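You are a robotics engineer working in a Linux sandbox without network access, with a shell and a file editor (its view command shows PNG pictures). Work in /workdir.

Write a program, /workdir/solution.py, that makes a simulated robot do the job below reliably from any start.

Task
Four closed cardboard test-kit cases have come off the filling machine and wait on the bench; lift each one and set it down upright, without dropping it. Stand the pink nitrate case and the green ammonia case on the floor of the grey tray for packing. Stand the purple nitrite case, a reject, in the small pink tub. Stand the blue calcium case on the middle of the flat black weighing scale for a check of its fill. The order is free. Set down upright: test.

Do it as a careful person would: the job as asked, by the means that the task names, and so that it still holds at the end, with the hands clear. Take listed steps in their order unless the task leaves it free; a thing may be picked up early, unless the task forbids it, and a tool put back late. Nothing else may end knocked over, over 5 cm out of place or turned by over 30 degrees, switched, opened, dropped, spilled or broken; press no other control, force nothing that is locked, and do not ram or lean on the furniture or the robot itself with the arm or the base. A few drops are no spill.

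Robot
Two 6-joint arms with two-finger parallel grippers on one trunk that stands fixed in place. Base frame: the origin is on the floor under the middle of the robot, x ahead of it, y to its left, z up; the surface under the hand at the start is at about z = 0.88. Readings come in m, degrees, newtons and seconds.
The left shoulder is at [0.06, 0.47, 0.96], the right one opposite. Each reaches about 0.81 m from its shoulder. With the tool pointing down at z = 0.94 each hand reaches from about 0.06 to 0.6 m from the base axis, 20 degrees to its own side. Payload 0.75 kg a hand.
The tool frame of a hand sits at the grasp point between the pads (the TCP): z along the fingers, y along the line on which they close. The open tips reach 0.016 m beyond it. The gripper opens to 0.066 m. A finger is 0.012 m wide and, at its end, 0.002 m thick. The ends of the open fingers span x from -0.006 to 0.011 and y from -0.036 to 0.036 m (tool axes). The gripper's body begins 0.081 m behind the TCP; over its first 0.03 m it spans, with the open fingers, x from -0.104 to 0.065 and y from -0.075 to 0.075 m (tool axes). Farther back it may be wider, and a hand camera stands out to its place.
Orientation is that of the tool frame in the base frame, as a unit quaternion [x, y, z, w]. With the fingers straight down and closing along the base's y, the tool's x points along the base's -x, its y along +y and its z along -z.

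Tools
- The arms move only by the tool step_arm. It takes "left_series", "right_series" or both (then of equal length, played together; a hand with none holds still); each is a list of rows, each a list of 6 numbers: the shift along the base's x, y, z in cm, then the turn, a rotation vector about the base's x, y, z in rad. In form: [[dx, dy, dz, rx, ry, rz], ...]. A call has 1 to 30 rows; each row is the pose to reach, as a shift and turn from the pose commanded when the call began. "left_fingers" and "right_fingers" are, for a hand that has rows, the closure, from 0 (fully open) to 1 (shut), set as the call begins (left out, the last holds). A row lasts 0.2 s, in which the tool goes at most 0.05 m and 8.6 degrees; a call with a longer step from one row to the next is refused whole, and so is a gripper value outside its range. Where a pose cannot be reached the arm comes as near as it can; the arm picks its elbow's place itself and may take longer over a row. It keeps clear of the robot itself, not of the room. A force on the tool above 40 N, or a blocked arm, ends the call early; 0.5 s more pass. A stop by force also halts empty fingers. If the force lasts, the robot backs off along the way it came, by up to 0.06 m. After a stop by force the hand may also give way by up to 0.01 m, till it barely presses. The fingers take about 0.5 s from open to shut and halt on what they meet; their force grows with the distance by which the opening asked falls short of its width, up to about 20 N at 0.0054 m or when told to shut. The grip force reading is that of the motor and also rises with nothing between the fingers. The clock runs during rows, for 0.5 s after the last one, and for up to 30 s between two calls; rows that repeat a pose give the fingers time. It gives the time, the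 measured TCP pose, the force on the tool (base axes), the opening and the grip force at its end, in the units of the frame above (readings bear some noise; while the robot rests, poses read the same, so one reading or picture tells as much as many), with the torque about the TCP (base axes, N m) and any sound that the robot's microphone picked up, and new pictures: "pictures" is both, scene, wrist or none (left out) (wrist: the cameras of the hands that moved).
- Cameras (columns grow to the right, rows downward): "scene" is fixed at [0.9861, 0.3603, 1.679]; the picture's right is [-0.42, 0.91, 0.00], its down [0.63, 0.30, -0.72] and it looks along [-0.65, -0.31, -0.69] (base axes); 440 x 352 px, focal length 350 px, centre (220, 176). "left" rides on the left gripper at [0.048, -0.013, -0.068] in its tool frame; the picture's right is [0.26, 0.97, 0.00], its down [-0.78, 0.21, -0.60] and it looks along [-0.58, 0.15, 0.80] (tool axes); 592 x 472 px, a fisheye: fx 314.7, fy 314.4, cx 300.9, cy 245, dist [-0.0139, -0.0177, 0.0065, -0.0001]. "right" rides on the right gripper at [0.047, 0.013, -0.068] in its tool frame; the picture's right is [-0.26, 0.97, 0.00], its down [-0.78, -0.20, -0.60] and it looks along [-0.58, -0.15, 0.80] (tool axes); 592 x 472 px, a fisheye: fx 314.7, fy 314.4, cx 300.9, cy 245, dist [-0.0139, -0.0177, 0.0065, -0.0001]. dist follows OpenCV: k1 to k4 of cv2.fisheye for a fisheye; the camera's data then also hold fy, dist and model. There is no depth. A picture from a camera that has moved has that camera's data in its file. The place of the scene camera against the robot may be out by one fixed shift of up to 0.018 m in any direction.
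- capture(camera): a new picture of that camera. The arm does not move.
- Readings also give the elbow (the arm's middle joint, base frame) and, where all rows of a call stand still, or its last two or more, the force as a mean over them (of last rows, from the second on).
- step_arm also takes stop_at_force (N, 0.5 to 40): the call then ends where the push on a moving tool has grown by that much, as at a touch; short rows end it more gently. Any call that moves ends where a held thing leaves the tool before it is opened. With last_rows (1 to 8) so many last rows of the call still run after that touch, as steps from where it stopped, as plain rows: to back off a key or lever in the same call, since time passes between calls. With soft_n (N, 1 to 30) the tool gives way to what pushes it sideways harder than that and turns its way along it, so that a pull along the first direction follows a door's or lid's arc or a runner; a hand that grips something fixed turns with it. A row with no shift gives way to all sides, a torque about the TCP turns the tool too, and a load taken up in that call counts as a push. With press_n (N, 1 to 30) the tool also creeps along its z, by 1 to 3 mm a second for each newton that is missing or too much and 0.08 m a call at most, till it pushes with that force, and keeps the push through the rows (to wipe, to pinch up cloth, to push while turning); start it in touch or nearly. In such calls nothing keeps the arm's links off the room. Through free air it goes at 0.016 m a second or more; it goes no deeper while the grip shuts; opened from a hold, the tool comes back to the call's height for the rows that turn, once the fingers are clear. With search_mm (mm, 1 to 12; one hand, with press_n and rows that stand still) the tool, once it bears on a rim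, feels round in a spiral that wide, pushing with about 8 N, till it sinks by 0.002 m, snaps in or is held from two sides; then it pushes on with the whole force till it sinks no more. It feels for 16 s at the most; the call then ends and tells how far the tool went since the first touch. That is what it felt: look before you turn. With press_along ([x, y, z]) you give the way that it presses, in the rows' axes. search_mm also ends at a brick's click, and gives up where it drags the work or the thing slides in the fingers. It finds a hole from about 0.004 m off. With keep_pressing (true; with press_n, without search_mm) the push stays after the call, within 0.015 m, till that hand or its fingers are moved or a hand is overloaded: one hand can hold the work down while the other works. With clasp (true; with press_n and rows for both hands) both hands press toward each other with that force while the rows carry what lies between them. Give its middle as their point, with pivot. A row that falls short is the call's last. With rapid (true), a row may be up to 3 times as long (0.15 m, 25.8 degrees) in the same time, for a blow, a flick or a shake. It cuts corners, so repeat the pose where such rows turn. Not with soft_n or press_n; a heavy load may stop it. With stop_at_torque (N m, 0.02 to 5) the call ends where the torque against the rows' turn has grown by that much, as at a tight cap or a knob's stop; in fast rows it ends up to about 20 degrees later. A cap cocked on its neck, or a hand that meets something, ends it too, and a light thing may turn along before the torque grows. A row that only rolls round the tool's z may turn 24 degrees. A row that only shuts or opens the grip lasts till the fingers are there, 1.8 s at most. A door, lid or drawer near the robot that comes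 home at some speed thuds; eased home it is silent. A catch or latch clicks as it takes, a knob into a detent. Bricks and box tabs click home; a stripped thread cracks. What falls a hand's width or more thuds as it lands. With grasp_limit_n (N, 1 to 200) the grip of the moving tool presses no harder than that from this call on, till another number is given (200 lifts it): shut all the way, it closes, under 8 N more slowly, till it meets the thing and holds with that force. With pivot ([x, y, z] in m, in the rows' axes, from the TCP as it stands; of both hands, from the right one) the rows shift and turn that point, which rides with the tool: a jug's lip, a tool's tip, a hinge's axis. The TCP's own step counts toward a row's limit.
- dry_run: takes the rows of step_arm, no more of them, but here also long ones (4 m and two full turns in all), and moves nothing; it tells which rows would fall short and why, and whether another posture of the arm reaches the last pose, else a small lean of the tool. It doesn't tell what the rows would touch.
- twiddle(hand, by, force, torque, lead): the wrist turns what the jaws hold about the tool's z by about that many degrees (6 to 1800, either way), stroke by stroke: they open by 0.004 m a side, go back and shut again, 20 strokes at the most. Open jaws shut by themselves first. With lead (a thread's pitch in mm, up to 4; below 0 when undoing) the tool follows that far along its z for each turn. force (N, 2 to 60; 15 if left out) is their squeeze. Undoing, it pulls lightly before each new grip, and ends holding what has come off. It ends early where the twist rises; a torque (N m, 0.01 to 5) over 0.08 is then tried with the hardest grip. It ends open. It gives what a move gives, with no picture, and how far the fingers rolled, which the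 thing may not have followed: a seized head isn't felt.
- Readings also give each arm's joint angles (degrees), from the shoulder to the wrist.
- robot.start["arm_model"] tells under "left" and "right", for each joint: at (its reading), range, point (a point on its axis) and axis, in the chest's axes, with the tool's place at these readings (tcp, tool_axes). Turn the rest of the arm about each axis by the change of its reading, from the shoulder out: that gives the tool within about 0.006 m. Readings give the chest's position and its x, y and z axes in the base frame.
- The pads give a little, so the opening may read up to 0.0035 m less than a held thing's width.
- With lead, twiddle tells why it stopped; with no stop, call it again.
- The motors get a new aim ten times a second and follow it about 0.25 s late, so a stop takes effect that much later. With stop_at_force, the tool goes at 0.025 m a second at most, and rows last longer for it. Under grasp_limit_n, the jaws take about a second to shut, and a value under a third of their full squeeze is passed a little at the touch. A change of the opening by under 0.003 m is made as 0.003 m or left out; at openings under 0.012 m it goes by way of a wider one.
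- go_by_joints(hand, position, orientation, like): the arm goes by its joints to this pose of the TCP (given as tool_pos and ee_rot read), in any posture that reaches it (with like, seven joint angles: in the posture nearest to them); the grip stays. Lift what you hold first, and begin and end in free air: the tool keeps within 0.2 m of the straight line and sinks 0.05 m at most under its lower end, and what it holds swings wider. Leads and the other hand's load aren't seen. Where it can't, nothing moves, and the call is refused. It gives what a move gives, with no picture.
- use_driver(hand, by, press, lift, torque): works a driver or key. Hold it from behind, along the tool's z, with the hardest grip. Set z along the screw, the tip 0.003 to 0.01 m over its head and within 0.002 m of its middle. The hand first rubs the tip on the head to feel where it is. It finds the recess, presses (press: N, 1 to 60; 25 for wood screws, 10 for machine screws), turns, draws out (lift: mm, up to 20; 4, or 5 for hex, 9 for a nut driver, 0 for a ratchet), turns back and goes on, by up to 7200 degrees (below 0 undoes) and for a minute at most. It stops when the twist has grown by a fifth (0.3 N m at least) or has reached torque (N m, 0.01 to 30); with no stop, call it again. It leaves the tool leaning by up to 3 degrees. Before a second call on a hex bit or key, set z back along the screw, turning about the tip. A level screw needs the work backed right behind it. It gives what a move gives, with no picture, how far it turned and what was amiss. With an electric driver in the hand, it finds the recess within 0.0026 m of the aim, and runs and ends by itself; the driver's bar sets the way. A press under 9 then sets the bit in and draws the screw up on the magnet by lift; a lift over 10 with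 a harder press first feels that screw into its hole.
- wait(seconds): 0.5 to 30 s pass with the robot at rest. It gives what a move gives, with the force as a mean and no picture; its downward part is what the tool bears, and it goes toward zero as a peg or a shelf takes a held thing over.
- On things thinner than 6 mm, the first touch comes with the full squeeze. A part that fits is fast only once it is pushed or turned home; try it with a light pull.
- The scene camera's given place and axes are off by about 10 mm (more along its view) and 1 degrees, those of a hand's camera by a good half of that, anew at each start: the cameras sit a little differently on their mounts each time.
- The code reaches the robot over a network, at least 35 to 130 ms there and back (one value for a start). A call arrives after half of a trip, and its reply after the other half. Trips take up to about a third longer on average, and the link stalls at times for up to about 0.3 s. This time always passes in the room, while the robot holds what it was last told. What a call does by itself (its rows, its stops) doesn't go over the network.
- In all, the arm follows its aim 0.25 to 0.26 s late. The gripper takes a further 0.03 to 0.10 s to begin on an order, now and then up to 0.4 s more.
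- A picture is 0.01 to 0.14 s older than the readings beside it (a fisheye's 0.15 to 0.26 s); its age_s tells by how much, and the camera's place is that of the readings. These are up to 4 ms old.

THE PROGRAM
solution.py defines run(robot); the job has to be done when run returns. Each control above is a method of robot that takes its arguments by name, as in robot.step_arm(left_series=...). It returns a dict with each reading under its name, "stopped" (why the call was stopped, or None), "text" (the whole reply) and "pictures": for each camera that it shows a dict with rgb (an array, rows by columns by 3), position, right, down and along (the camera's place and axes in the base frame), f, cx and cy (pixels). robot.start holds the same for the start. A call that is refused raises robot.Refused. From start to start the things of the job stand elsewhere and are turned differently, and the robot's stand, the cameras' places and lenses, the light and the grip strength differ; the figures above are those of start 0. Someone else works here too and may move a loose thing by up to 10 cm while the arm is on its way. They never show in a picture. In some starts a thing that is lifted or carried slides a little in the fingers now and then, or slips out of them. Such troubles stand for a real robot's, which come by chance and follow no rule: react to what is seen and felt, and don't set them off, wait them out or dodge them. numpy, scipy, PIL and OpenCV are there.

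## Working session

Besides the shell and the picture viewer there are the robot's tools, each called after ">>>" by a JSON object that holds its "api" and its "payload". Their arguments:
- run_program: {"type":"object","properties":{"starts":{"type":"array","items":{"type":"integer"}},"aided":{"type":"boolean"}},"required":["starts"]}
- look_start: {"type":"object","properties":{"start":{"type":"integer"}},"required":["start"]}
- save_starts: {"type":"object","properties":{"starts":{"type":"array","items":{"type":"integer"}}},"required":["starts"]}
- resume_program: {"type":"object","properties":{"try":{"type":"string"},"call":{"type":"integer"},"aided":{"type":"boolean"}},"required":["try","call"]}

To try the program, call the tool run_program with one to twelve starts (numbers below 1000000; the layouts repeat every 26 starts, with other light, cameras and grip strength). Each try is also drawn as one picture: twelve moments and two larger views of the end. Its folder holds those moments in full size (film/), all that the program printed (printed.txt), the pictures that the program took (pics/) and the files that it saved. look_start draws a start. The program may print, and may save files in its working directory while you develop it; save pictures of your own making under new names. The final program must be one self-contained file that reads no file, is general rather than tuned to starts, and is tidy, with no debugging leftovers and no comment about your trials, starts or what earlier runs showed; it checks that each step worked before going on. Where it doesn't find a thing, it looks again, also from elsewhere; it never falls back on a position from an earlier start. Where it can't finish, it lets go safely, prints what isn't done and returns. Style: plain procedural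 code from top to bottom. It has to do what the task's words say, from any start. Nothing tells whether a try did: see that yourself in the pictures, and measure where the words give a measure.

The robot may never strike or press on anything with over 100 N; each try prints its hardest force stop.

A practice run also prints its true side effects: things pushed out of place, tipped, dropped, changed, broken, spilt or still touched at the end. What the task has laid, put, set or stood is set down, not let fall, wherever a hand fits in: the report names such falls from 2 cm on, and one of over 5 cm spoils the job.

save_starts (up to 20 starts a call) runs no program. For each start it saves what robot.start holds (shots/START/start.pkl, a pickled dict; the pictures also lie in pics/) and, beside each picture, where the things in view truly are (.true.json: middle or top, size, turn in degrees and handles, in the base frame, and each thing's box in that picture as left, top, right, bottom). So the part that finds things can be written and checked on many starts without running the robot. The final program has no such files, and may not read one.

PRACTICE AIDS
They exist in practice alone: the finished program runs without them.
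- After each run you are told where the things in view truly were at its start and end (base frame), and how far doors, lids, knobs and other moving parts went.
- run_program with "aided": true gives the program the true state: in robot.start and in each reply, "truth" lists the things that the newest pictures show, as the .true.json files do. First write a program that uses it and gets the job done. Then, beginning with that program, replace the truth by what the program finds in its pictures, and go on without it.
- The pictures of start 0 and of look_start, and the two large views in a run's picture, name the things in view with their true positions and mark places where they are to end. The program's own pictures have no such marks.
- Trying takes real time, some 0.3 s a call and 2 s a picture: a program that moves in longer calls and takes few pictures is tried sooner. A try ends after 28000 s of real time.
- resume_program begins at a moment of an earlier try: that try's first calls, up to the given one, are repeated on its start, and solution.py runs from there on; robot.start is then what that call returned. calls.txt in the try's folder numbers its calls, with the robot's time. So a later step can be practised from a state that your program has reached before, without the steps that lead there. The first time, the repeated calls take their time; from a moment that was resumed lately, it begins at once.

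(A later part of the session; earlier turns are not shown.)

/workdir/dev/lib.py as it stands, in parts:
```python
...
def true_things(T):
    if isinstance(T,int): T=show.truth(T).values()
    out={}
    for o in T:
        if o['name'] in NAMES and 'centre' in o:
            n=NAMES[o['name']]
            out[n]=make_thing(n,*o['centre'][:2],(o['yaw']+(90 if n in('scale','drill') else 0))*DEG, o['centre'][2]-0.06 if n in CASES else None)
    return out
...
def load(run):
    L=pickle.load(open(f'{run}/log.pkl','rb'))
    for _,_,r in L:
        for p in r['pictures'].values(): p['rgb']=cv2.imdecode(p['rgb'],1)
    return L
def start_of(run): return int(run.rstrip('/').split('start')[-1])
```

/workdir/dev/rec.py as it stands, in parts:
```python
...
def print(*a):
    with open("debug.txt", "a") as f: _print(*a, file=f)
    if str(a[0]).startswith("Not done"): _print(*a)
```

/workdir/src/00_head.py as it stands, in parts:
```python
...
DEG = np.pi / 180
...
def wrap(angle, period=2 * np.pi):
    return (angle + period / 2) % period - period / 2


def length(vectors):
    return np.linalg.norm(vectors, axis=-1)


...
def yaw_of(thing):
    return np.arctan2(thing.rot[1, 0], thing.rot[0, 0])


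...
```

>>> {"api": "run_program", "payload": {"starts": [110,111,112,113,114,115,116,117,118,119,120,121]}}

```text
start 110: the program ran to its end; ended at 237 s after 124 calls; force stops 0; side effects: none; picture: runs/007_start110/film.png
truly, at the start (base frame, m): nitrate test kit middle [0.307, -0.312, 0.94], turned 9.0 degrees; grey tray top [0.412, -0.079, 0.883], turned -89.0 degrees; ammonia test kit middle [0.314, 0.168, 0.94], turned 106.0 degrees; nitrite test kit middle [0.284, 0.4, 0.94], turned 178.0 degrees; pink tub top [0.466, 0.191, 0.883], turned 172.0 degrees; calcium test kit middle [0.426, -0.348, 0.94], turned -161.0 degrees; bench scale pan top [0.622, -0.05, 0.898], turned 90.0 degrees; grey tray middle [0.412, -0.079, 0.93], turned -89.0 degrees; pink tub middle [0.466, 0.191, 0.92], turned 172.0 degrees; pencil middle [0.53, -0.22, 0.884], turned 95.0 degrees; drill driver direction switch middle [0.622, 0.238, 1.044], slid to -0.005 (shut -0.005, open 0.005); assembly bench second drawer middle [0.445, 0.195, 0.768], slid to 0.0 (shut 0.0, open 0.34); drill driver middle [0.628, 0.244, 1.02], turned -15.0 degrees; drill driver trigger middle [0.634, 0.264, 1.033], slid to -0.0 (shut 0.0, open 0.008); assembly bench third drawer middle [0.445, -0.295, 0.768], slid to 0.0 (shut 0.0, open 0.34); bench scale middle [0.64, -0.05, 0.889], turned 90.0 degrees
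truly, at the end (base frame, m): nitrate test kit middle [0.416, -0.139, 0.944], turned 2.0 degrees; grey tray top [0.413, -0.079, 0.883], turned -89.0 degrees; ammonia test kit middle [0.411, -0.021, 0.944], turned 141.0 degrees; nitrite test kit middle [0.463, 0.19, 0.944], turned 172.0 degrees; calcium test kit middle [0.618, -0.05, 0.958], turned -129.0 degrees; pink tub middle [0.469, 0.19, 0.92], turned 171.0 degrees; drill driver chuck middle [0.652, 0.332, 1.08], turned to 0.0 degrees (shut 0.0, open 360.0); drill driver direction switch middle [0.622, 0.238, 1.044], slid to -0.005 (shut -0.005, open 0.005); drill driver trigger middle [0.634, 0.264, 1.033], slid to -0.0 (shut 0.0, open 0.008); drill driver middle [0.628, 0.244, 1.02], turned -15.0 degrees
truly, parts that move: drill driver direction switch slides from -5 (shut) to 5 (open) mm: -5 at the start, -5 to -5 on the way, -5 at the end; assembly bench second drawer slides from 0 (shut) to 340 (open) mm: 0 at the start, 0 to 0 on the way, 0 at the end; drill driver trigger slides from 0 (shut) to 8 (open) mm: -0 at the start, -0 to -0 on the way, -0 at the end; assembly bench third drawer slides from 0 (shut) to 340 (open) mm: 0 at the start, 0 to 0 on the way, 0 at the end; drill driver chuck turns from 0 (shut) to 360 (open) degrees: 0 at the start, 0 to 0 on the way, 0 at the end; bench scale tare button slides from 0 (shut) to 2 (open) mm: -0 at the start, -0 to -0 on the way, -0 at the end; moisture meter power switch turns from -7 (shut) to 7 (open) degrees: -7 at the start, -7 to -7 on the way, -7 at the end; spare ball valve handle turns from 0 (shut) to 90 (open) degrees: 0 at the start, 0 to 0 on the way, 0 at the end

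start 111: the program ran to its end; ended at 248 s after 125 calls; force stops 1, the hardest at 40 N; side effects: none; picture: runs/007_start111/film.png
truly, at the start (base frame, m): nitrate test kit middle [0.307, -0.295, 0.94], turned 120.0 degrees; grey tray top [0.331, -0.077, 0.883], turned 93.0 degrees; ammonia test kit middle [0.297, 0.185, 0.94], turned 36.0 degrees; nitrite test kit middle [0.359, 0.358, 0.94], turned -15.0 degrees; pink tub top [0.45, 0.2, 0.883], turned -180.0 degrees; calcium test kit middle [0.451, -0.393, 0.94], turned -159.0 degrees; bench scale pan top [0.622, -0.05, 0.898], turned 90.0 degrees; grey tray middle [0.331, -0.077, 0.93], turned 93.0 degrees; pink tub middle [0.45, 0.2, 0.92], turned -180.0 degrees; pencil middle [0.53, -0.22, 0.884], turned 95.0 degrees; assembly bench second drawer middle [0.445, 0.195, 0.768], slid to 0.0 (shut 0.0, open 0.34); drill driver direction switch middle [0.622, 0.238, 1.044], slid to -0.005 (shut -0.005, open 0.005); drill driver middle [0.628, 0.244, 1.02], turned -15.0 degrees; drill driver trigger middle [0.634, 0.264, 1.033], slid to -0.0 (shut 0.0, open 0.008); assembly bench third drawer middle [0.445, -0.295, 0.768], slid to 0.0 (shut 0.0, open 0.34); bench scale middle [0.64, -0.05, 0.889], turned 90.0 degrees
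truly, at the end (base frame, m): nitrate test kit middle [0.336, -0.136, 0.944], turned 2.0 degrees; ammonia test kit middle [0.33, -0.019, 0.944], turned -88.0 degrees; nitrite test kit middle [0.45, 0.2, 0.944], turned 1.0 degrees; calcium test kit middle [0.622, -0.051, 0.958], turned -140.0 degrees; bench scale pan top [0.622, -0.05, 0.898], turned 90.0 degrees; pink tub middle [0.452, 0.199, 0.92], turned 180.0 degrees; grey tray middle [0.332, -0.077, 0.93], turned 93.0 degrees; drill driver direction switch middle [0.622, 0.238, 1.044], slid to -0.005 (shut -0.005, open 0.005); drill driver chuck middle [0.652, 0.332, 1.08], turned to 0.0 degrees (shut 0.0, open 360.0); drill driver middle [0.628, 0.244, 1.02], turned -15.0 degrees
truly, parts that move: assembly bench second drawer slides from 0 (shut) to 340 (open) mm: 0 at the start, 0 to 0 on the way, 0 at the end; drill driver direction switch slides from -5 (shut) to 5 (open) mm: -5 at the start, -5 to -5 on the way, -5 at the end; drill driver trigger slides from 0 (shut) to 8 (open) mm: -0 at the start, -0 to -0 on the way, -0 at the end; assembly bench third drawer slides from 0 (shut) to 340 (open) mm: 0 at the start, 0 to 0 on the way, 0 at the end; drill driver chuck turns from 0 (shut) to 360 (open) degrees: 0 at the start, 0 to 0 on the way, 0 at the end; assembly bench fourth drawer slides from 0 (shut) to 340 (open) mm: 0 at the start, 0 to 0 on the way, 0 at the end; spare ball valve handle turns from 0 (shut) to 90 (open) degrees: 0 at the start, 0 to 0 on the way, 0 at the end; bench scale tare button slides from 0 (shut) to 2 (open) mm: -0 at the start, -0 to -0 on the way, -0 at the end

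start 112: the program ran to its end; ended at 265 s after 141 calls; force stops 0; side effects: none; picture: runs/007_start112/film.png
truly, at the start (base frame, m): nitrate test kit middle [0.4, -0.359, 0.94], turned -35.0 degrees; grey tray top [0.421, -0.08, 0.883], turned 88.0 degrees; ammonia test kit middle [0.35, 0.17, 0.94], turned 90.0 degrees; nitrite test kit middle [0.434, 0.336, 0.94], turned 177.0 degrees; pink tub top [0.5, 0.2, 0.883], turned -180.0 degrees; calcium test kit middle [0.529, -0.413, 0.94], turned -64.0 degrees; bench scale pan top [0.672, -0.05, 0.898], turned 90.0 degrees; grey tray middle [0.421, -0.08, 0.93], turned 88.0 degrees; pink tub middle [0.5, 0.2, 0.92], turned -180.0 degrees; pencil middle [0.58, -0.22, 0.884], turned 95.0 degrees; assembly bench third drawer middle [0.495, -0.295, 0.768], slid to 0.0 (shut 0.0, open 0.34); assembly bench second drawer middle [0.495, 0.195, 0.768], slid to 0.0 (shut 0.0, open 0.34); drill driver direction switch middle [0.672, 0.238, 1.044], slid to -0.005 (shut -0.005, open 0.005); drill driver middle [0.678, 0.244, 1.02], turned -15.0 degrees
truly, at the end (base frame, m): nitrate test kit middle [0.417, -0.137, 0.944], turned -2.0 degrees; grey tray top [0.421, -0.08, 0.883], turned 88.0 degrees; ammonia test kit middle [0.425, -0.021, 0.944], turned 147.0 degrees; nitrite test kit middle [0.5, 0.202, 0.944], turned -180.0 degrees; calcium test kit middle [0.668, -0.05, 0.958], turned 39.0 degrees; pink tub middle [0.501, 0.2, 0.92], turned 180.0 degrees
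truly, parts that move: assembly bench third drawer slides from 0 (shut) to 340 (open) mm: 0 at the start, 0 to 0 on the way, 0 at the end; assembly bench second drawer slides from 0 (shut) to 340 (open) mm: 0 at the start, 0 to 0 on the way, 0 at the end; drill driver direction switch slides from -5 (shut) to 5 (open) mm: -5 at the start, -5 to -5 on the way, -5 at the end; drill driver chuck turns from 0 (shut) to 360 (open) degrees: 0 at the start, 0 to 0 on the way, 0 at the end; drill driver trigger slides from 0 (shut) to 8 (open) mm: -0 at the start, -0 to -0 on the way, -0 at the end; spare ball valve handle turns from 0 (shut) to 90 (open) degrees: 0 at the start, 0 to 0 on the way, 0 at the end; assembly bench fourth drawer slides from 0 (shut) to 340 (open) mm: 0 at the start, 0 to 0 on the way, 0 at the end; bench scale tare button slides from 0 (shut) to 2 (open) mm: -0 at the start, -0 to -0 on the way, -0 at the end

start 113: the program ran to its end; ended at 236 s after 124 calls; force stops 0; side effects: none; picture: runs/007_start113/film.png
truly, at the start (base frame, m): nitrate test kit middle [0.315, -0.288, 0.94], turned -45.0 degrees; grey tray top [0.391, -0.008, 0.883], turned 88.0 degrees; ammonia test kit middle [0.302, 0.265, 0.94], turned 106.0 degrees; nitrite test kit middle [0.304, 0.383, 0.94], turned 129.0 degrees; pink tub top [0.462, 0.258, 0.883], turned -92.0 degrees; calcium test kit middle [0.446, -0.243, 0.94], turned -163.0 degrees; bench scale pan top [0.622, 0.0, 0.898], turned 90.0 degrees; grey tray middle [0.391, -0.008, 0.93], turned 88.0 degrees; pink tub middle [0.462, 0.258, 0.92], turned -92.0 degrees; drill driver direction switch middle [0.622, 0.288, 1.044], slid to -0.005 (shut -0.005, open 0.005);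 pencil middle [0.53, -0.17, 0.884], turned 95.0 degrees; drill driver middle [0.628, 0.294, 1.02], turned -15.0 degrees; drill driver trigger middle [0.634, 0.314, 1.033], slid to -0.0 (shut 0.0, open 0.008); assembly bench second drawer middle [0.445, 0.245, 0.768], slid to 0.0 (shut 0.0, open 0.34); drill battery middle [0.633, 0.312, 0.905], turned -15.0 degrees; drill driver chuck middle [0.652, 0.382, 1.08], turned to 0.0 degrees (shut 0.0, open 360.0)
truly, at the end (base frame, m): nitrate test kit middle [0.39, -0.069, 0.944], turned -2.0 degrees; grey tray top [0.391, -0.008, 0.883], turned 88.0 degrees; ammonia test kit middle [0.392, 0.051, 0.944], turned 178.0 degrees; nitrite test kit middle [0.463, 0.258, 0.944], turned 88.0 degrees; pink tub top [0.462, 0.258, 0.883], turned -92.0 degrees; calcium test kit middle [0.615, 0.0, 0.958], turned -121.0 degrees; bench scale pan top [0.622, 0.0, 0.898], turned 90.0 degrees; pink tub middle [0.462, 0.258, 0.92], turned -92.0 degrees; drill driver chuck middle [0.652, 0.382, 1.08], turned to 0.0 degrees (shut 0.0, open 360.0); drill driver middle [0.628, 0.294, 1.02], turned -15.0 degrees; drill driver trigger middle [0.634, 0.314, 1.033], slid to -0.0 (shut 0.0, open 0.008)
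truly, parts that move: drill driver direction switch slides from -5 (shut) to 5 (open) mm: -5 at the start, -5 to -5 on the way, -5 at the end; drill driver trigger slides from 0 (shut) to 8 (open) mm: -0 at the start, -0 to -0 on the way, -0 at the end; assembly bench second drawer slides from 0 (shut) to 340 (open) mm: 0 at the start, 0 to 0 on the way, 0 at the end; drill driver chuck turns from 0 (shut) to 360 (open) degrees: 0 at the start, 0 to 0 on the way, 0 at the end; assembly bench third drawer slides from 0 (shut) to 340 (open) mm: 0 at the start, 0 to 0 on the way, 0 at the end; bench scale tare button slides from 0 (shut) to 2 (open) mm: -0 at the start, -0 to -0 on the way, -0 at the end; spare ball valve handle turns from 0 (shut) to 90 (open) degrees: 0 at the start, 0 to 0 on the way, 0 at the end; moisture meter power switch turns from -7 (shut) to 7 (open) degrees: -7 at the start, -7 to -7 on the way, -7 at the end

start 114: the program ran to its end; ended at 258 s after 132 calls; force stops 0; side effects: none; picture: runs/007_start114/film.png
truly, at the start (base frame, m): nitrate test kit middle [0.324, -0.333, 0.94], turned -34.0 degrees; grey tray top [0.4, 0.0, 0.883], turned 90.0 degrees; ammonia test kit middle [0.306, 0.239, 0.94], turned 90.0 degrees; nitrite test kit middle [0.302, 0.427, 0.94], turned -16.0 degrees; pink tub top [0.441, 0.27, 0.883], turned 91.0 degrees; calcium test kit middle [0.444, -0.205, 0.94], turned -170.0 degrees; bench scale pan top [0.622, 0.0, 0.898], turned 90.0 degrees; grey tray middle [0.4, 0.0, 0.93], turned 90.0 degrees; pink tub middle [0.441, 0.27, 0.92], turned 91.0 degrees; pencil middle [0.53, -0.17, 0.884], turned 95.0 degrees; drill driver direction switch middle [0.622, 0.288, 1.044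], slid to -0.005 (shut -0.005, open 0.005); drill driver middle [0.628, 0.294, 1.02], turned -15.0 degrees; drill driver trigger middle [0.634, 0.314, 1.033], slid to -0.0 (shut 0.0, open 0.008); assembly bench second drawer middle [0.445, 0.245, 0.768], slid to 0.0 (shut 0.0, open 0.34); assembly bench third drawer middle [0.445, -0.245, 0.768], slid to 0.0 (shut 0.0, open 0.34); drill battery middle [0.633, 0.312, 0.905], turned -15.0 degrees
truly, at the end (base frame, m): nitrate test kit middle [0.398, -0.058, 0.944], turned 0.0 degrees; ammonia test kit middle [0.396, 0.057, 0.944], turned 170.0 degrees; nitrite test kit middle [0.441, 0.268, 0.944], turned -89.0 degrees; pink tub top [0.441, 0.269, 0.883], turned 91.0 degrees; calcium test kit middle [0.624, 0.003, 0.958], turned -128.0 degrees; pink tub middle [0.441, 0.269, 0.92], turned 91.0 degrees; drill driver direction switch middle [0.622, 0.288, 1.044], slid to -0.005 (shut -0.005, open 0.005); drill driver chuck middle [0.652, 0.382, 1.08], turned to 0.0 degrees (shut 0.0, open 360.0); drill driver middle [0.628, 0.294, 1.02], turned -15.0 degrees; drill driver trigger middle [0.634, 0.314, 1.033], slid to -0.0 (shut 0.0, open 0.008)
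truly, parts that move: drill driver direction switch slides from -5 (shut) to 5 (open) mm: -5 at the start, -5 to -5 on the way, -5 at the end; drill driver trigger slides from 0 (shut) to 8 (open) mm: -0 at the start, -0 to -0 on the way, -0 at the end; assembly bench second drawer slides from 0 (shut) to 340 (open) mm: 0 at the start, 0 to 0 on the way, 0 at the end; assembly bench third drawer slides from 0 (shut) to 340 (open) mm: 0 at the start, 0 to 0 on the way, 0 at the end; drill driver chuck turns from 0 (shut) to 360 (open) degrees: 0 at the start, 0 to 0 on the way, 0 at the end; assembly bench fourth drawer slides from 0 (shut) to 340 (open) mm: 0 at the start, 0 to 0 on the way, 0 at the end; spare ball valve handle turns from 0 (shut) to 90 (open) degrees: 0 at the start, 0 to 0 on the way, 0 at the end; bench scale tare button slides from 0 (shut) to 2 (open) mm: -0 at the start, -0 to -0 on the way, -0 at the end

start 115: the program ran to its end; ended at 238 s after 126 calls; force stops 0; side effects: none; picture: runs/007_start115/film.png
truly, at the start (base frame, m): nitrate test kit middle [0.365, -0.343, 0.94], turned -172.0 degrees; grey tray top [0.4, 0.0, 0.883], turned 90.0 degrees; ammonia test kit middle [0.288, 0.19, 0.94], turned -176.0 degrees; nitrite test kit middle [0.277, 0.36, 0.94], turned 102.0 degrees; pink tub top [0.442, 0.288, 0.883], turned 178.0 degrees; calcium test kit middle [0.513, -0.319, 0.94], turned 87.0 degrees; bench scale pan top [0.622, 0.0, 0.898], turned 90.0 degrees; grey tray middle [0.4, 0.0, 0.93], turned 90.0 degrees; pink tub middle [0.442, 0.288, 0.92], turned 178.0 degrees; pencil middle [0.53, -0.17, 0.884], turned 95.0 degrees; drill driver direction switch middle [0.622, 0.288, 1.044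], slid to -0.005 (shut -0.005, open 0.005); drill driver middle [0.628, 0.294, 1.02], turned -15.0 degrees; drill driver trigger middle [0.634, 0.314, 1.033], slid to -0.0 (shut 0.0, open 0.008); assembly bench second drawer middle [0.445, 0.245, 0.768], slid to 0.0 (shut 0.0, open 0.34); assembly bench third drawer middle [0.445, -0.245, 0.768], slid to 0.0 (shut 0.0, open 0.34); drill driver chuck middle [0.652, 0.382, 1.08], turned to 0.0 degrees (shut 0.0, open 360.0)
truly, at the end (base frame, m): nitrate test kit middle [0.4, -0.059, 0.944], turned -180.0 degrees; grey tray top [0.4, 0.0, 0.883], turned 90.0 degrees; ammonia test kit middle [0.4, 0.058, 0.944], turned 179.0 degrees; nitrite test kit middle [0.441, 0.288, 0.944], turned 179.0 degrees; calcium test kit middle [0.622, -0.003, 0.958], turned 51.0 degrees; pink tub middle [0.443, 0.288, 0.92], turned 178.0 degrees; drill driver middle [0.628, 0.294, 1.02], turned -15.0 degrees
truly, parts that move: drill driver direction switch slides from -5 (shut) to 5 (open) mm: -5 at the start, -5 to -5 on the way, -5 at the end; drill driver trigger slides from 0 (shut) to 8 (open) mm: -0 at the start, -0 to -0 on the way, -0 at the end; assembly bench second drawer slides from 0 (shut) to 340 (open) mm: 0 at the start, 0 to 0 on the way, 0 at the end; assembly bench third drawer slides from 0 (shut) to 340 (open) mm: 0 at the start, 0 to 0 on the way, 0 at the end; drill driver chuck turns from 0 (shut) to 360 (open) degrees: 0 at the start, 0 to 0 on the way, 0 at the end; spare ball valve handle turns from 0 (shut) to 90 (open) degrees: 0 at the start, 0 to 0 on the way, 0 at the end; hot glue gun trigger slides from 0 (shut) to 12 (open) mm: -0 at the start, -0 to -0 on the way, -0 at the end; bench scale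 tare button slides from 0 (shut) to 2 (open) mm: -0 at the start, -0 to -0 on the way, -0 at the end

start 116: the program ran to its end; ended at 258 s after 134 calls; force stops 0; side effects: none; picture: runs/007_start116/film.png
truly, at the start (base frame, m): nitrate test kit middle [0.3, -0.239, 0.94], turned -97.0 degrees; grey tray top [0.4, 0.0, 0.883], turned 90.0 degrees; ammonia test kit middle [0.292, 0.238, 0.94], turned 49.0 degrees; nitrite test kit middle [0.326, 0.464, 0.94], turned 60.0 degrees; pink tub top [0.466, 0.315, 0.883], turned -2.0 degrees; calcium test kit middle [0.511, -0.367, 0.94], turned 109.0 degrees; bench scale pan top [0.622, 0.0, 0.898], turned 90.0 degrees; grey tray middle [0.4, 0.0, 0.93], turned 90.0 degrees; pink tub middle [0.466, 0.315, 0.92], turned -2.0 degrees; drill driver direction switch middle [0.622, 0.288, 1.044], slid to -0.005 (shut -0.005, open 0.005); drill driver middle [0.628, 0.294, 1.02], turned -15.0 degrees; drill driver trigger middle [0.634, 0.314, 1.033], slid to -0.0 (shut 0.0, open 0.008); pencil middle [0.53, -0.17, 0.884], turned 95.0 degrees; drill driver chuck middle [0.652, 0.382, 1.08], turned to 0.0 degrees (shut 0.0, open 360.0); assembly bench second drawer middle [0.445, 0.245, 0.768], slid to 0.0 (shut 0.0, open 0.34); drill battery middle [0.633, 0.312, 0.905], turned -15.0 degrees
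truly, at the end (base frame, m): nitrate test kit middle [0.401, -0.059, 0.944], turned -179.0 degrees; ammonia test kit middle [0.401, 0.061, 0.944], turned 180.0 degrees; nitrite test kit middle [0.471, 0.315, 0.944], turned -1.0 degrees; pink tub top [0.467, 0.316, 0.883], turned -2.0 degrees; calcium test kit middle [0.61, -0.002, 0.958], turned -120.0 degrees; bench scale pan top [0.622, 0.0, 0.898], turned 90.0 degrees; pink tub middle [0.467, 0.316, 0.92], turned -2.0 degrees; drill driver direction switch middle [0.622, 0.288, 1.044], slid to -0.005 (shut -0.005, open 0.005); drill driver chuck middle [0.652, 0.382, 1.08], turned to 0.0 degrees (shut 0.0, open 360.0); drill driver middle [0.628, 0.294, 1.02], turned -15.0 degrees; drill driver trigger middle [0.634, 0.314, 1.033], slid to -0.0 (shut 0.0, open 0.008)
truly, parts that move: drill driver direction switch slides from -5 (shut) to 5 (open) mm: -5 at the start, -5 to -5 on the way, -5 at the end; drill driver trigger slides from 0 (shut) to 8 (open) mm: -0 at the start, -0 to -0 on the way, -0 at the end; drill driver chuck turns from 0 (shut) to 360 (open) degrees: 0 at the start, 0 to 0 on the way, 0 at the end; assembly bench second drawer slides from 0 (shut) to 340 (open) mm: 0 at the start, 0 to 0 on the way, 0 at the end; assembly bench third drawer slides from 0 (shut) to 340 (open) mm: 0 at the start, 0 to 0 on the way, 0 at the end; hot glue gun trigger slides from 0 (shut) to 12 (open) mm: -0 at the start, -0 to -0 on the way, -0 at the end; hot glue gun power switch turns from -7 (shut) to 7 (open) degrees: -7 at the start, -7 to -7 on the way, -7 at the end; moisture meter power switch turns from -7 (shut) to 7 (open) degrees: -7 at the start, -7 to -7 on the way, -7 at the end

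start 117: the program ran to its end; ended at 265 s after 142 calls; force stops 1, the hardest at 40 N; side effects: none; picture: runs/007_start117/film.png
truly, at the start (base frame, m): nitrate test kit middle [0.371, -0.33, 0.94], turned 48.0 degrees; grey tray top [0.4, 0.0, 0.883], turned 90.0 degrees; ammonia test kit middle [0.269, 0.294, 0.94], turned 91.0 degrees; nitrite test kit middle [0.301, 0.411, 0.94], turned -146.0 degrees; pink tub top [0.467, 0.268, 0.883], turned -6.0 degrees; calcium test kit middle [0.437, -0.217, 0.94], turned -125.0 degrees; bench scale pan top [0.622, 0.0, 0.898], turned 90.0 degrees; grey tray middle [0.4, 0.0, 0.93], turned 90.0 degrees; pink tub middle [0.467, 0.268, 0.92], turned -6.0 degrees; drill driver direction switch middle [0.622, 0.288, 1.044], slid to -0.005 (shut -0.005, open 0.005); pencil middle [0.53, -0.17, 0.884], turned 95.0 degrees; drill driver middle [0.628, 0.294, 1.02], turned -15.0 degrees; drill driver trigger middle [0.634, 0.314, 1.033], slid to -0.0 (shut 0.0, open 0.008); assembly bench second drawer middle [0.445, 0.245, 0.768], slid to 0.0 (shut 0.0, open 0.34); drill battery middle [0.633, 0.312, 0.905], turned -15.0 degrees; drill driver chuck middle [0.652, 0.382, 1.08], turned to 0.0 degrees (shut 0.0, open 360.0)
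truly, at the end (base frame, m): nitrate test kit middle [0.398, -0.059, 0.944], turned 1.0 degrees; ammonia test kit middle [0.399, 0.062, 0.944], turned 0.0 degrees; nitrite test kit middle [0.466, 0.268, 0.944], turned 176.0 degrees; calcium test kit middle [0.621, -0.013, 0.958], turned -131.0 degrees; bench scale pan top [0.622, 0.0, 0.898], turned 90.0 degrees; pink tub middle [0.468, 0.267, 0.92], turned -6.0 degrees; drill driver direction switch middle [0.622, 0.288, 1.044], slid to -0.005 (shut -0.005, open 0.005); drill driver chuck middle [0.652, 0.382, 1.08], turned to 0.0 degrees (shut 0.0, open 360.0); drill driver middle [0.628, 0.294, 1.02], turned -15.0 degrees; drill driver trigger middle [0.634, 0.314, 1.033], slid to -0.0 (shut 0.0, open 0.008)
truly, parts that move: drill driver direction switch slides from -5 (shut) to 5 (open) mm: -5 at the start, -5 to -5 on the way, -5 at the end; drill driver trigger slides from 0 (shut) to 8 (open) mm: -0 at the start, -0 to -0 on the way, -0 at the end; assembly bench second drawer slides from 0 (shut) to 340 (open) mm: 0 at the start, 0 to 0 on the way, 0 at the end; drill driver chuck turns from 0 (shut) to 360 (open) degrees: 0 at the start, 0 to 0 on the way, 0 at the end; assembly bench third drawer slides from 0 (shut) to 340 (open) mm: 0 at the start, 0 to 0 on the way, 0 at the end; spare ball valve handle turns from 0 (shut) to 90 (open) degrees: 0 at the start, 0 to 0 on the way, 0 at the end; assembly bench fourth drawer slides from 0 (shut) to 340 (open) mm: 0 at the start, 0 to 0 on the way, 0 at the end; bench scale tare button slides from 0 (shut) to 2 (open) mm: -0 at the start, -0 to -0 on the way, -0 at the end

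start 118: the program ran to its end; ended at 241 s after 126 calls; force stops 1, the hardest at 40 N; side effects: none; picture: runs/007_start118/film.png
truly, at the start (base frame, m): nitrate test kit middle [0.419, -0.32, 0.94], turned -84.0 degrees; grey tray top [0.357, -0.018, 0.883], turned 179.0 degrees; ammonia test kit middle [0.298, 0.231, 0.94], turned -18.0 degrees; nitrite test kit middle [0.391, 0.379, 0.94], turned 17.0 degrees; pink tub top [0.463, 0.213, 0.883], turned -172.0 degrees; calcium test kit middle [0.445, -0.225, 0.94], turned 161.0 degrees; bench scale pan top [0.622, 0.0, 0.898], turned 90.0 degrees; grey tray middle [0.357, -0.018, 0.93], turned 179.0 degrees; pink tub middle [0.463, 0.213, 0.92], turned -172.0 degrees; pencil middle [0.53, -0.17, 0.884], turned 95.0 degrees; drill driver direction switch middle [0.622, 0.288, 1.044], slid to -0.005 (shut -0.005, open 0.005); drill driver middle [0.628, 0.294, 1.02], turned -15.0 degrees; drill driver trigger middle [0.634, 0.314, 1.033], slid to -0.0 (shut 0.0, open 0.008); assembly bench third drawer middle [0.445, -0.245, 0.768], slid to 0.0 (shut 0.0, open 0.34); assembly bench second drawer middle [0.445, 0.245, 0.768], slid to 0.0 (shut 0.0, open 0.34); drill driver chuck middle [0.652, 0.382, 1.08], turned to 0.0 degrees (shut 0.0, open 360.0)
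truly, at the end (base frame, m): nitrate test kit middle [0.297, -0.017, 0.944], turned -90.0 degrees; grey tray top [0.357, -0.017, 0.883], turned 179.0 degrees; ammonia test kit middle [0.417, -0.018, 0.944], turned -60.0 degrees; nitrite test kit middle [0.463, 0.211, 0.944], turned 7.0 degrees; calcium test kit middle [0.62, -0.003, 0.958], turned -121.0 degrees; bench scale pan top [0.622, 0.0, 0.898], turned 90.0 degrees; pink tub middle [0.464, 0.213, 0.92], turned -172.0 degrees; drill driver direction switch middle [0.622, 0.288, 1.044], slid to -0.005 (shut -0.005, open 0.005); drill driver chuck middle [0.652, 0.382, 1.08], turned to 0.0 degrees (shut 0.0, open 360.0); drill driver middle [0.628, 0.294, 1.02], turned -15.0 degrees; drill driver trigger middle [0.634, 0.314, 1.033], slid to -0.0 (shut 0.0, open 0.008)
truly, parts that move: drill driver direction switch slides from -5 (shut) to 5 (open) mm: -5 at the start, -5 to -5 on the way, -5 at the end; drill driver trigger slides from 0 (shut) to 8 (open) mm: -0 at the start, -0 to -0 on the way, -0 at the end; assembly bench third drawer slides from 0 (shut) to 340 (open) mm: 0 at the start, 0 to 0 on the way, 0 at the end; assembly bench second drawer slides from 0 (shut) to 340 (open) mm: 0 at the start, 0 to 0 on the way, 0 at the end; drill driver chuck turns from 0 (shut) to 360 (open) degrees: 0 at the start, 0 to 0 on the way, 0 at the end; bench scale tare button slides from 0 (shut) to 2 (open) mm: -0 at the start, -0 to -0 on the way, -0 at the end; moisture meter power switch turns from -7 (shut) to 7 (open) degrees: -7 at the start, -7 to -7 on the way, -7 at the end; butt hinge leaf turns from 0 (shut) to 175 (open) degrees: -0 at the start, -0 to -0 on the way, -0 at the end

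start 119: the program ran to its end; ended at 250 s after 135 calls; force stops 0; side effects: none; picture: runs/007_start119/film.png
truly, at the start (base frame, m): nitrate test kit middle [0.282, -0.361, 0.94], turned 93.0 degrees; grey tray top [0.368, -0.115, 0.883], turned 88.0 degrees; ammonia test kit middle [0.329, 0.126, 0.94], turned 111.0 degrees; nitrite test kit middle [0.377, 0.357, 0.94], turned -137.0 degrees; pink tub top [0.464, 0.164, 0.883], turned 88.0 degrees; calcium test kit middle [0.392, -0.376, 0.94], turned -74.0 degrees; bench scale pan top [0.622, -0.1, 0.898], turned 90.0 degrees; grey tray middle [0.368, -0.115, 0.93], turned 88.0 degrees; pink tub middle [0.464, 0.164, 0.92], turned 88.0 degrees; pencil middle [0.53, -0.27, 0.884], turned 95.0 degrees; drill driver direction switch middle [0.622, 0.188, 1.044], slid to -0.005 (shut -0.005, open 0.005); drill driver middle [0.628, 0.194, 1.02], turned -15.0 degrees; assembly bench third drawer middle [0.445, -0.345, 0.768], slid to 0.0 (shut 0.0, open 0.34); drill driver trigger middle [0.634, 0.214, 1.033], slid to -0.0 (shut 0.0, open 0.008); bench scale middle [0.64, -0.1, 0.889], turned 90.0 degrees; assembly bench second drawer middle [0.445, 0.145, 0.768], slid to 0.0 (shut 0.0, open 0.34)
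truly, at the end (base frame, m): nitrate test kit middle [0.365, -0.175, 0.944], turned -1.0 degrees; grey tray top [0.369, -0.115, 0.883], turned 88.0 degrees; ammonia test kit middle [0.349, -0.058, 0.944], turned 98.0 degrees; nitrite test kit middle [0.465, 0.166, 0.944], turned 88.0 degrees; calcium test kit middle [0.618, -0.099, 0.958], turned -140.0 degrees; bench scale pan top [0.622, -0.1, 0.898], turned 90.0 degrees; grey tray middle [0.369, -0.115, 0.93], turned 88.0 degrees; pink tub middle [0.464, 0.164, 0.92], turned 88.0 degrees; drill driver chuck middle [0.652, 0.282, 1.08], turned to 0.0 degrees (shut 0.0, open 360.0); pencil middle [0.53, -0.27, 0.884], turned 95.0 degrees
truly, parts that move: drill driver direction switch slides from -5 (shut) to 5 (open) mm: -5 at the start, -5 to -5 on the way, -5 at the end; assembly bench third drawer slides from 0 (shut) to 340 (open) mm: 0 at the start, 0 to 0 on the way, 0 at the end; drill driver trigger slides from 0 (shut) to 8 (open) mm: -0 at the start, -0 to -0 on the way, -0 at the end; assembly bench second drawer slides from 0 (shut) to 340 (open) mm: 0 at the start, 0 to 0 on the way, 0 at the end; drill driver chuck turns from 0 (shut) to 360 (open) degrees: 0 at the start, 0 to 0 on the way, 0 at the end; drill driver battery release button slides from 0 (shut) to 4 (open) mm: -0 at the start, -0 to -0 on the way, -0 at the end; spare ball valve handle turns from 0 (shut) to 90 (open) degrees: 0 at the start, 0 to 0 on the way, 0 at the end; assembly bench fourth drawer slides from 0 (shut) to 340 (open) mm: 0 at the start, 0 to 0 on the way, 0 at the end

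start 120: the program ran to its end; ended at 247 s after 127 calls; force stops 0; side effects: none; picture: runs/007_start120/film.png
truly, at the start (base frame, m): nitrate test kit middle [0.336, -0.334, 0.94], turned 86.0 degrees; grey tray top [0.4, 0.0, 0.883], turned 90.0 degrees; ammonia test kit middle [0.292, 0.267, 0.94], turned 103.0 degrees; nitrite test kit middle [0.309, 0.396, 0.94], turned 164.0 degrees; pink tub top [0.452, 0.235, 0.883], turned -178.0 degrees; calcium test kit middle [0.461, -0.339, 0.94], turned -97.0 degrees; bench scale pan top [0.622, 0.0, 0.898], turned 90.0 degrees; grey tray middle [0.4, 0.0, 0.93], turned 90.0 degrees; pink tub middle [0.452, 0.235, 0.92], turned -178.0 degrees; pencil middle [0.53, -0.17, 0.884], turned 95.0 degrees; assembly bench second drawer middle [0.445, 0.245, 0.768], slid to 0.0 (shut 0.0, open 0.34); drill driver direction switch middle [0.621, 0.288, 1.044], slid to -0.005 (shut -0.005, open 0.005); assembly bench third drawer middle [0.445, -0.245, 0.768], slid to 0.0 (shut 0.0, open 0.34); drill driver middle [0.628, 0.294, 1.02], turned -15.0 degrees; bench scale middle [0.64, 0.0, 0.889], turned 90.0 degrees; drill driver trigger middle [0.634, 0.315, 1.033], slid to -0.0 (shut 0.0, open 0.008)
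truly, at the end (base frame, m): nitrate test kit middle [0.4, -0.058, 0.944], turned 0.0 degrees; grey tray top [0.4, 0.0, 0.883], turned 90.0 degrees; ammonia test kit middle [0.4, 0.062, 0.944], turned 179.0 degrees; nitrite test kit middle [0.454, 0.235, 0.944], turned -178.0 degrees; calcium test kit middle [0.621, -0.004, 0.958], turned -129.0 degrees; bench scale pan top [0.622, 0.0, 0.898], turned 90.0 degrees; pink tub middle [0.453, 0.235, 0.92], turned -178.0 degrees; drill driver direction switch middle [0.621, 0.288, 1.044], slid to -0.005 (shut -0.005, open 0.005); drill driver middle [0.628, 0.294, 1.02], turned -15.0 degrees; drill driver chuck middle [0.652, 0.382, 1.08], turned to 0.0 degrees (shut 0.0, open 360.0); drill driver trigger middle [0.634, 0.315, 1.033], slid to -0.0 (shut 0.0, open 0.008)
truly, parts that move: assembly bench second drawer slides from 0 (shut) to 340 (open) mm: 0 at the start, 0 to 0 on the way, 0 at the end; drill driver direction switch slides from -5 (shut) to 5 (open) mm: -5 at the start, -5 to -5 on the way, -5 at the end; assembly bench third drawer slides from 0 (shut) to 340 (open) mm: 0 at the start, 0 to 0 on the way, 0 at the end; drill driver trigger slides from 0 (shut) to 8 (open) mm: -0 at the start, -0 to -0 on the way, -0 at the end; drill driver chuck turns from 0 (shut) to 360 (open) degrees: 0 at the start, 0 to 0 on the way, 0 at the end; assembly bench fourth drawer slides from 0 (shut) to 340 (open) mm: 0 at the start, 0 to 0 on the way, 0 at the end; hot glue gun trigger slides from 0 (shut) to 12 (open) mm: -0 at the start, -0 to -0 on the way, -0 at the end; hot glue gun power switch turns from -7 (shut) to 7 (open) degrees: -7 at the start, -7 to -7 on the way, -7 at the end

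start 121: the program ran to its end; ended at 249 s after 135 calls; force stops 0; side effects: none; picture: runs/007_start121/film.png
truly, at the start (base frame, m): nitrate test kit middle [0.369, -0.401, 0.94], turned -55.0 degrees; grey tray top [0.444, -0.087, 0.883], turned -86.0 degrees; ammonia test kit middle [0.352, 0.179, 0.94], turned -64.0 degrees; nitrite test kit middle [0.351, 0.421, 0.94], turned 165.0 degrees; pink tub top [0.516, 0.249, 0.883], turned -104.0 degrees; calcium test kit middle [0.509, -0.301, 0.94], turned -19.0 degrees; bench scale pan top [0.672, -0.05, 0.898], turned 90.0 degrees; grey tray middle [0.444, -0.087, 0.93], turned -86.0 degrees; pink tub middle [0.516, 0.249, 0.92], turned -104.0 degrees; pencil middle [0.58, -0.22, 0.884], turned 95.0 degrees; assembly bench second drawer middle [0.495, 0.195, 0.768], slid to 0.0 (shut 0.0, open 0.34); drill driver direction switch middle [0.672, 0.238, 1.044], slid to -0.005 (shut -0.005, open 0.005); drill driver middle [0.678, 0.244, 1.02], turned -15.0 degrees; assembly bench third drawer middle [0.495, -0.295, 0.768], slid to 0.0 (shut 0.0, open 0.34); drill driver trigger middle [0.684, 0.264, 1.033], slid to -0.0 (shut 0.0, open 0.008)
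truly, at the end (base frame, m): nitrate test kit middle [0.444, -0.145, 0.944], turned 4.0 degrees; grey tray top [0.444, -0.087, 0.883], turned -86.0 degrees; ammonia test kit middle [0.421, -0.031, 0.944], turned -76.0 degrees; nitrite test kit middle [0.518, 0.248, 0.944], turned 76.0 degrees; pink tub top [0.517, 0.248, 0.883], turned -104.0 degrees; calcium test kit middle [0.664, -0.055, 0.958], turned 30.0 degrees; pink tub middle [0.517, 0.248, 0.92], turned -104.0 degrees
truly, parts that move: assembly bench second drawer slides from 0 (shut) to 340 (open) mm: 0 at the start, 0 to 0 on the way, 0 at the end; drill driver direction switch slides from -5 (shut) to 5 (open) mm: -5 at the start, -5 to -5 on the way, -5 at the end; assembly bench third drawer slides from 0 (shut) to 340 (open) mm: 0 at the start, 0 to 0 on the way, 0 at the end; drill driver trigger slides from 0 (shut) to 8 (open) mm: -0 at the start, -0 to -0 on the way, -0 at the end; drill driver chuck turns from 0 (shut) to 360 (open) degrees: 0 at the start, 0 to 0 on the way, 0 at the end; assembly bench fourth drawer slides from 0 (shut) to 340 (open) mm: 0 at the start, 0 to 0 on the way, 0 at the end; spare ball valve handle turns from 0 (shut) to 90 (open) degrees: 0 at the start, 0 to 0 on the way, 0 at the end; bench scale tare button slides from 0 (shut) to 2 (open) mm: -0 at the start, -0 to -0 on the way, -0 at the end
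```

```bash
cd /workdir && for r in runs/007_*; do echo "== $r"; grep -E "review|FAILED|cut|Not done" $r/debug.txt | cut -c1-170; grep -E "eased" $r/debug.txt | awk '{printf "%s ", $3}'; echo; grep -E "^   grip" $r/debug.txt | awk '{printf "%s ", $(NF-1)}'; echo; done
```

```text
== runs/007_start110
2.0 5.6 4.1 4.2 
0.78 0.85 0.82 0.97 0.96 0.97 0.83 0.84 0.59 0.95 0.95 0.94 
== runs/007_start111
   cut stopped in row 5 (right hand): the force on the tool passed its limit at 40 N (the readings are from after the stop); the commanded pose is now the measured one []
   review scale 52 98.0 -> 65 98.0 [ 0.001 -0.006 -0.   ]
9.4 1.2 3.0 2.8 
0.74 0.71 0.71 0.83 0.83 0.83 0.85 0.86 0.86 0.91 0.91 0.89 
== runs/007_start112
  FAILED 0.0661
2.6 2.9 3.2 -3.8 
0.76 0.93 0.9 0.99 1.0 1.0 0.93 0.92 0.83 0.92 0.97 0.71 
== runs/007_start113
   review calcium 38 73.0 -> 37 76.0 [-0.005 -0.     0.   ]
   review scale 53 101.0 -> 51 99.0 [-0.     0.001 -0.   ]
2.7 1.5 2.3 2.9 
0.87 0.84 0.81 1.0 1.0 1.0 0.91 0.86 0.84 0.96 0.95 0.95 
== runs/007_start114
   review tray 38 87.0 -> 43 88.0 [-0.012 -0.035  0.   ]
   review tray 37 84.0 -> 43 84.0 [-0.01  -0.034  0.   ]
   review nitrate 48 88.0 -> 48 89.0 [-0.001 -0.001 -0.   ]
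   review scale 57 105.0 -> 55 104.0 [ 0.  0. -0.]
   review tray 29 64.0 -> 38 65.0 [-0.01  -0.035  0.   ]
   review tray 44 84.0 -> 44 84.0 [-0.001  0.     0.   ]
   review tray 90 178.0 -> 133 188.0 [0.001 0.032 0.   ]
   review scale 52 95.0 -> 52 97.0 [-0.    -0.001 -0.   ]
0.4 3.2 2.3 8.4 
0.91 0.94 0.91 0.93 0.87 0.81 0.91 0.94 0.95 0.92 0.98 1.0 0.97 
== runs/007_start115
   review tray 108 211.0 -> 121 206.0 [-0.    -0.002 -0.   ]
8.2 2.2 1.9 1.6 
1.0 1.0 1.0 0.91 0.93 0.91 0.85 0.87 0.8 0.9 0.87 0.88 
== runs/007_start116
4.5 0.7 1.5 1.7 
1.0 1.0 1.0 0.88 0.85 0.85 0.9 0.95 0.92 0.89 0.62 0.83 
== runs/007_start117
   review scale 20 48.0 -> 30 48.0 [ 0.009 -0.007 -0.   ]
  FAILED 0.066
   review scale 37 83.0 -> 41 84.0 [-0.001  0.005  0.   ]
   cut stopped in row 4 (right hand): the force on the tool passed its limit at 40 N (the readings are from after the stop); the commanded pose is now the measured one []
   review scale 46 94.0 -> 80 92.0 [-0.002  0.012 -0.   ]
   review tray 56 102.0 -> 28 123.0 [0.132 0.004 0.   ]
1.7 0.9 1.8 0.9 
0.86 0.92 0.86 1.0 1.0 1.0 0.77 0.85 0.82 0.89 0.86 0.82 
== runs/007_start118
3.4 0.7 1.7 3.9 
1.0 1.0 1.0 0.87 0.86 0.86 0.89 0.89 0.85 0.91 0.94 0.94 
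== runs/007_start119
   review calcium 70 131.0 -> 67 130.0 [ 0.009  0.006 -0.   ]
4.8 1.0 3.4 2.9 
0.68 0.94 0.67 0.87 0.89 0.86 0.84 0.81 0.89 0.94 0.96 0.89 
== runs/007_start120
   review tub 68 124.0 -> 72 122.0 [ 0.002 -0.002  0.   ]
5.0 0.6 3.8 1.6 
1.0 1.0 1.0 0.91 0.93 0.93 0.89 0.88 0.87 0.93 0.93 0.87 
== runs/007_start121
   review tub 59 107.0 -> 72 99.0 [ 0.004 -0.003 -0.   ]
   review scale 60 125.0 -> 63 124.0 [-0.     0.002  0.   ]
   review scale 26 49.0 -> 34 49.0 [ 0.001 -0.    -0.   ]
3.3 2.1 2.7 4.1 
0.73 0.89 0.88 0.95 0.95 0.95 0.95 0.96 0.93 0.82 0.96 1.0 
```

```bash
cd /workdir && cat > dev/l9.py <<'EOF'
from lib import *
for run in sys.argv[1:]:
    L=pickle.load(open(run+'/log.pkl','rb')); T=true_things(start_of(run)); out=[]
    first=[kw for n,kw,r in L if n=='tag'][0]['things']
    for n,t in first.items():
        if n in T: out.append(f"{n[:7]} {length((t.pos-T[n].pos)[:2])*1e3:.0f}/{wrap(yaw_of(t)-yaw_of(T[n]),np.pi)/DEG:.0f}")
    print(run[-8:],' '.join(out))
    seen=set()
    for n,kw,r in L:
        if n=='tag' and kw['tag']=='lifted':
            p=kw['plan']; d=length(p['start'][:2]-T[p['name']].pos[:2])
            if d>0.008: print('     picked away from the start place',p['name'],d)
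EOF
python3 dev/l9.py runs/007_*; grep -B4 -A6 FAILED runs/007_start112/debug.txt; cat runs/007_start112/printed.txt | head; ls runs/007_start112
```

```text
start110 nitrate 2/-0 ammonia 2/0 nitrite 5/1 calcium 2/-1 tray 0/0 tub 2/1 scale 3/1 drill 12/3
start111 nitrate 2/-0 ammonia 4/1 nitrite 6/1 calcium 3/-1 tray 3/-0 tub 5/0 scale 5/-0 drill 7/3
start112 nitrate 3/0 ammonia 4/0 nitrite 6/-0 calcium 4/3 tray 2/-0 tub 5/0 scale 5/0 drill 10/-3
start113 nitrate 4/0 ammonia 1/1 nitrite 1/0 calcium 4/0 tray 3/0 tub 2/-0 scale 2/-1 drill 14/3
start114 nitrate 3/-1 ammonia 3/0 nitrite 6/0 calcium 3/-1 tray 3/-0 tub 3/-0 scale 4/-1 drill 13/3
start115 nitrate 3/-0 ammonia 3/-0 nitrite 5/0 calcium 2/-1 tray 3/0 tub 4/0 scale 3/1 drill 15/3
start116 nitrate 7/0 ammonia 4/0 nitrite 3/0 calcium 9/3 tray 6/-0 tub 3/0 scale 14/-2 drill 18/3
     picked away from the start place calcium 0.00944831410604917
     picked away from the start place nitrate 0.008075606999796757
start117 nitrate 3/-1 ammonia 1/-0 nitrite 1/1 calcium 3/0 tray 2/-0 tub 1/1 scale 10/-1 drill 18/3
start118 nitrate 4/-0 ammonia 2/1 nitrite 1/0 calcium 4/0 tray 2/0 tub 1/0 scale 4/0 drill 14/3
start119 nitrate 4/-1 ammonia 1/-0 nitrite 3/0 calcium 4/-0 tray 3/-0 tub 1/-1 scale 4/-0 drill 17/9
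start120 nitrate 2/1 ammonia 4/-1 nitrite 5/0 calcium 1/1 tray 3/0 tub 4/-0 scale 4/-0 drill 10/3
start121 nitrate 8/1 ammonia 3/-0 nitrite 0/1 calcium 6/1 tray 5/0 tub 4/-1 scale 5/2 drill 16/3
     picked away from the start place nitrate 0.00804483821525291
   down gap 1.8 lag 7.8 f 13.8
   eased gap 2.6 f -4.5
calcium right 1.2 [1.047 0.028 0.   ] [ 0.535 -0.412  0.88   5.216] [ 0.672 -0.047  0.898  0.704]
  close in 0.53 118 []
  FAILED 0.0661
calcium right 1.2 [1.047 0.028 0.   ] [ 0.534 -0.413  0.88   5.184] [ 0.672 -0.046  0.898  0.706]
  close in 0.98 110 []
  close in 0.8 129 []
  closed 0.0445
   grip [60.  31.7  0.6 -0.2  0.5] 0.99 46
   grip [60.5 31.4  0.6 -0.3  0.4] 1.0 43
calls.txt
debug.txt
film
film.png
log.pkl
pics
printed.txt
solution.py
```

```bash
cd /workdir && cat > dev/l10.py <<'EOF'
import sys,re,numpy as np
for run in sys.argv[1:]:
    out=[];G=[];name=None
    def flush():
        if len(G)>1:
            d=np.abs(np.array(G)-G[0]).max(0); e=np.array(G[0][:3])-plan
            out.append(f"{name[:7]} first {e[0]:.0f},{e[1]:.0f},{e[2]:.0f} chg {d[0]:.0f},{d[1]:.0f},{d[2]:.0f}"+(' <<<' if d[:3].max()>3 else ''))
    for l in open(run+'/debug.txt'):
        m=re.match(r'(\w+) (left|right) \S+ \[(.*?)\]',l)
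        if m: flush(); G=[]; name=m[1]; plan=np.array(m[3].split(),float)*[180/np.pi,1000,1000]
        m=re.match(r'   grip \[(.*?)\]',l)
        if m: G.append([float(v) for v in m[1].split()])
    flush(); print(run[-8:],' | '.join(out))
EOF
python3 dev/l10.py runs/007_* runs/006_*; head -20 runs/007_start112/calls.txt | cut -c1-200
```

```text
start110 nitrate first -0,4,-1 chg 0,0,0 | calcium first -0,2,0 chg 1,0,0 | nitrite first -0,2,0 chg 2,1,0 | ammonia first -0,1,1 chg 0,0,0
start111 calcium first -2,0,2 chg 0,0,0 | nitrate first 1,1,-0 chg 0,0,0 | nitrite first -0,0,-0 chg 0,0,0 | ammonia first 0,3,-0 chg 0,0,0
start112 nitrate first -0,-1,-1 chg 1,4,0 <<< | calcium first 0,4,1 chg 0,0,0 | nitrite first 0,2,0 chg 0,0,0 | ammonia first 0,14,-1 chg 1,21,0 <<<
start113 nitrate first -0,1,3 chg 1,0,0 | calcium first 1,0,2 chg 0,0,0 | nitrite first 0,1,0 chg 0,0,0 | ammonia first 1,2,1 chg 0,0,0
start114 nitrate first -0,0,0 chg 0,0,0 | nitrite first 0,1,1 chg 0,0,0 | ammonia first 1,1,2 chg 0,0,0 | calcium first 0,1,-0 chg 1,0,0
start115 calcium first 0,0,0 chg 1,0,0 | nitrate first -0,2,0 chg 0,0,0 | nitrite first 0,0,0 chg 0,0,0 | ammonia first -0,1,2 chg 0,0,0
start116 calcium first -0,1,2 chg 0,0,0 | nitrate first 0,1,-0 chg 0,0,0 | ammonia first 1,1,1 chg 0,0,0 | nitrite first 0,3,0 chg 0,3,0 <<<
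start117 nitrate first 0,2,1 chg 0,0,0 | calcium first -0,0,2 chg 0,0,0 | ammonia first 0,0,1 chg 0,0,0 | nitrite first -0,1,0 chg 0,0,0
start118 calcium first 0,0,2 chg 1,0,0 | nitrate first 0,1,1 chg 0,0,0 | nitrite first -0,0,0 chg 0,0,0 | ammonia first -1,1,1 chg 0,0,0
start119 calcium first -1,-1,0 chg 0,1,1 | nitrate first 0,1,0 chg 0,0,0 | nitrite first 0,2,0 chg 0,0,0 | ammonia first 0,2,1 chg 0,0,0
start120 calcium first 1,1,1 chg 0,0,0 | nitrate first 0,1,0 chg 0,0,0 | ammonia first -0,-0,-0 chg 0,0,0 | nitrite first 0,3,-0 chg 0,0,0
start121 nitrate first 0,0,2 chg 0,4,0 <<< | nitrite first -0,-1,0 chg 0,0,0 | ammonia first -0,1,1 chg 0,0,0 | calcium first 0,15,1 chg 1,14,0 <<<
6_start2 nitrate first -1,2,2 chg 0,0,0 | calcium first -1,2,2 chg 0,0,0 | ammonia first -0,1,0 chg 0,0,0 | nitrite first 1,2,1 chg 0,0,0
6_start3 nitrate first -5,-2,-0 chg 6,3,1 <<< | calcium first -1,-1,0 chg 0,1,0 | ammonia first 0,-0,0 chg 0,0,0 | nitrite first 1,1,1 chg 0,0,0
6_start4 ammonia first 1,-0,-0 chg 0,0,0 | nitrite first 0,1,-1 chg 5,3,0 <<< | nitrate first 0,0,2 chg 0,0,0 | calcium first -0,3,2 chg 1,0,0
6_start5 calcium first -0,-1,0 chg 0,0,0 | nitrate first 0,1,1 chg 0,0,0 | nitrite first -0,1,1 chg 0,0,0 | ammonia first -0,2,1 chg 0,0,0
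6_start7 calcium first -1,0,2 chg 1,2,1 | nitrate first 0,2,0 chg 0,0,0 | nitrite first -0,1,-0 chg 0,0,0 | ammonia first 0,2,1 chg 0,0,0
6_start9 nitrate first -0,1,2 chg 0,0,0 | calcium first 1,2,-0 chg 0,0,0
1 3.4 s step_arm
2 4.1 s step_arm
3 7.1 s step_arm
4 7.9 s step_arm
5 10.9 s step_arm
6 11.7 s step_arm
7 16.7 s step_arm
8 17.4 s step_arm
9 20.0 s step_arm
10 20.8 s step_arm
11 21.1 s capture
12 37.7 s step_arm
13 38.7 s step_arm
14 39.6 s step_arm
15 40.4 s step_arm
16 42.4 s step_arm
17 43.5 s step_arm
18 44.3 s step_arm
19 46.5 s step_arm
20 48.1 s step_arm
```

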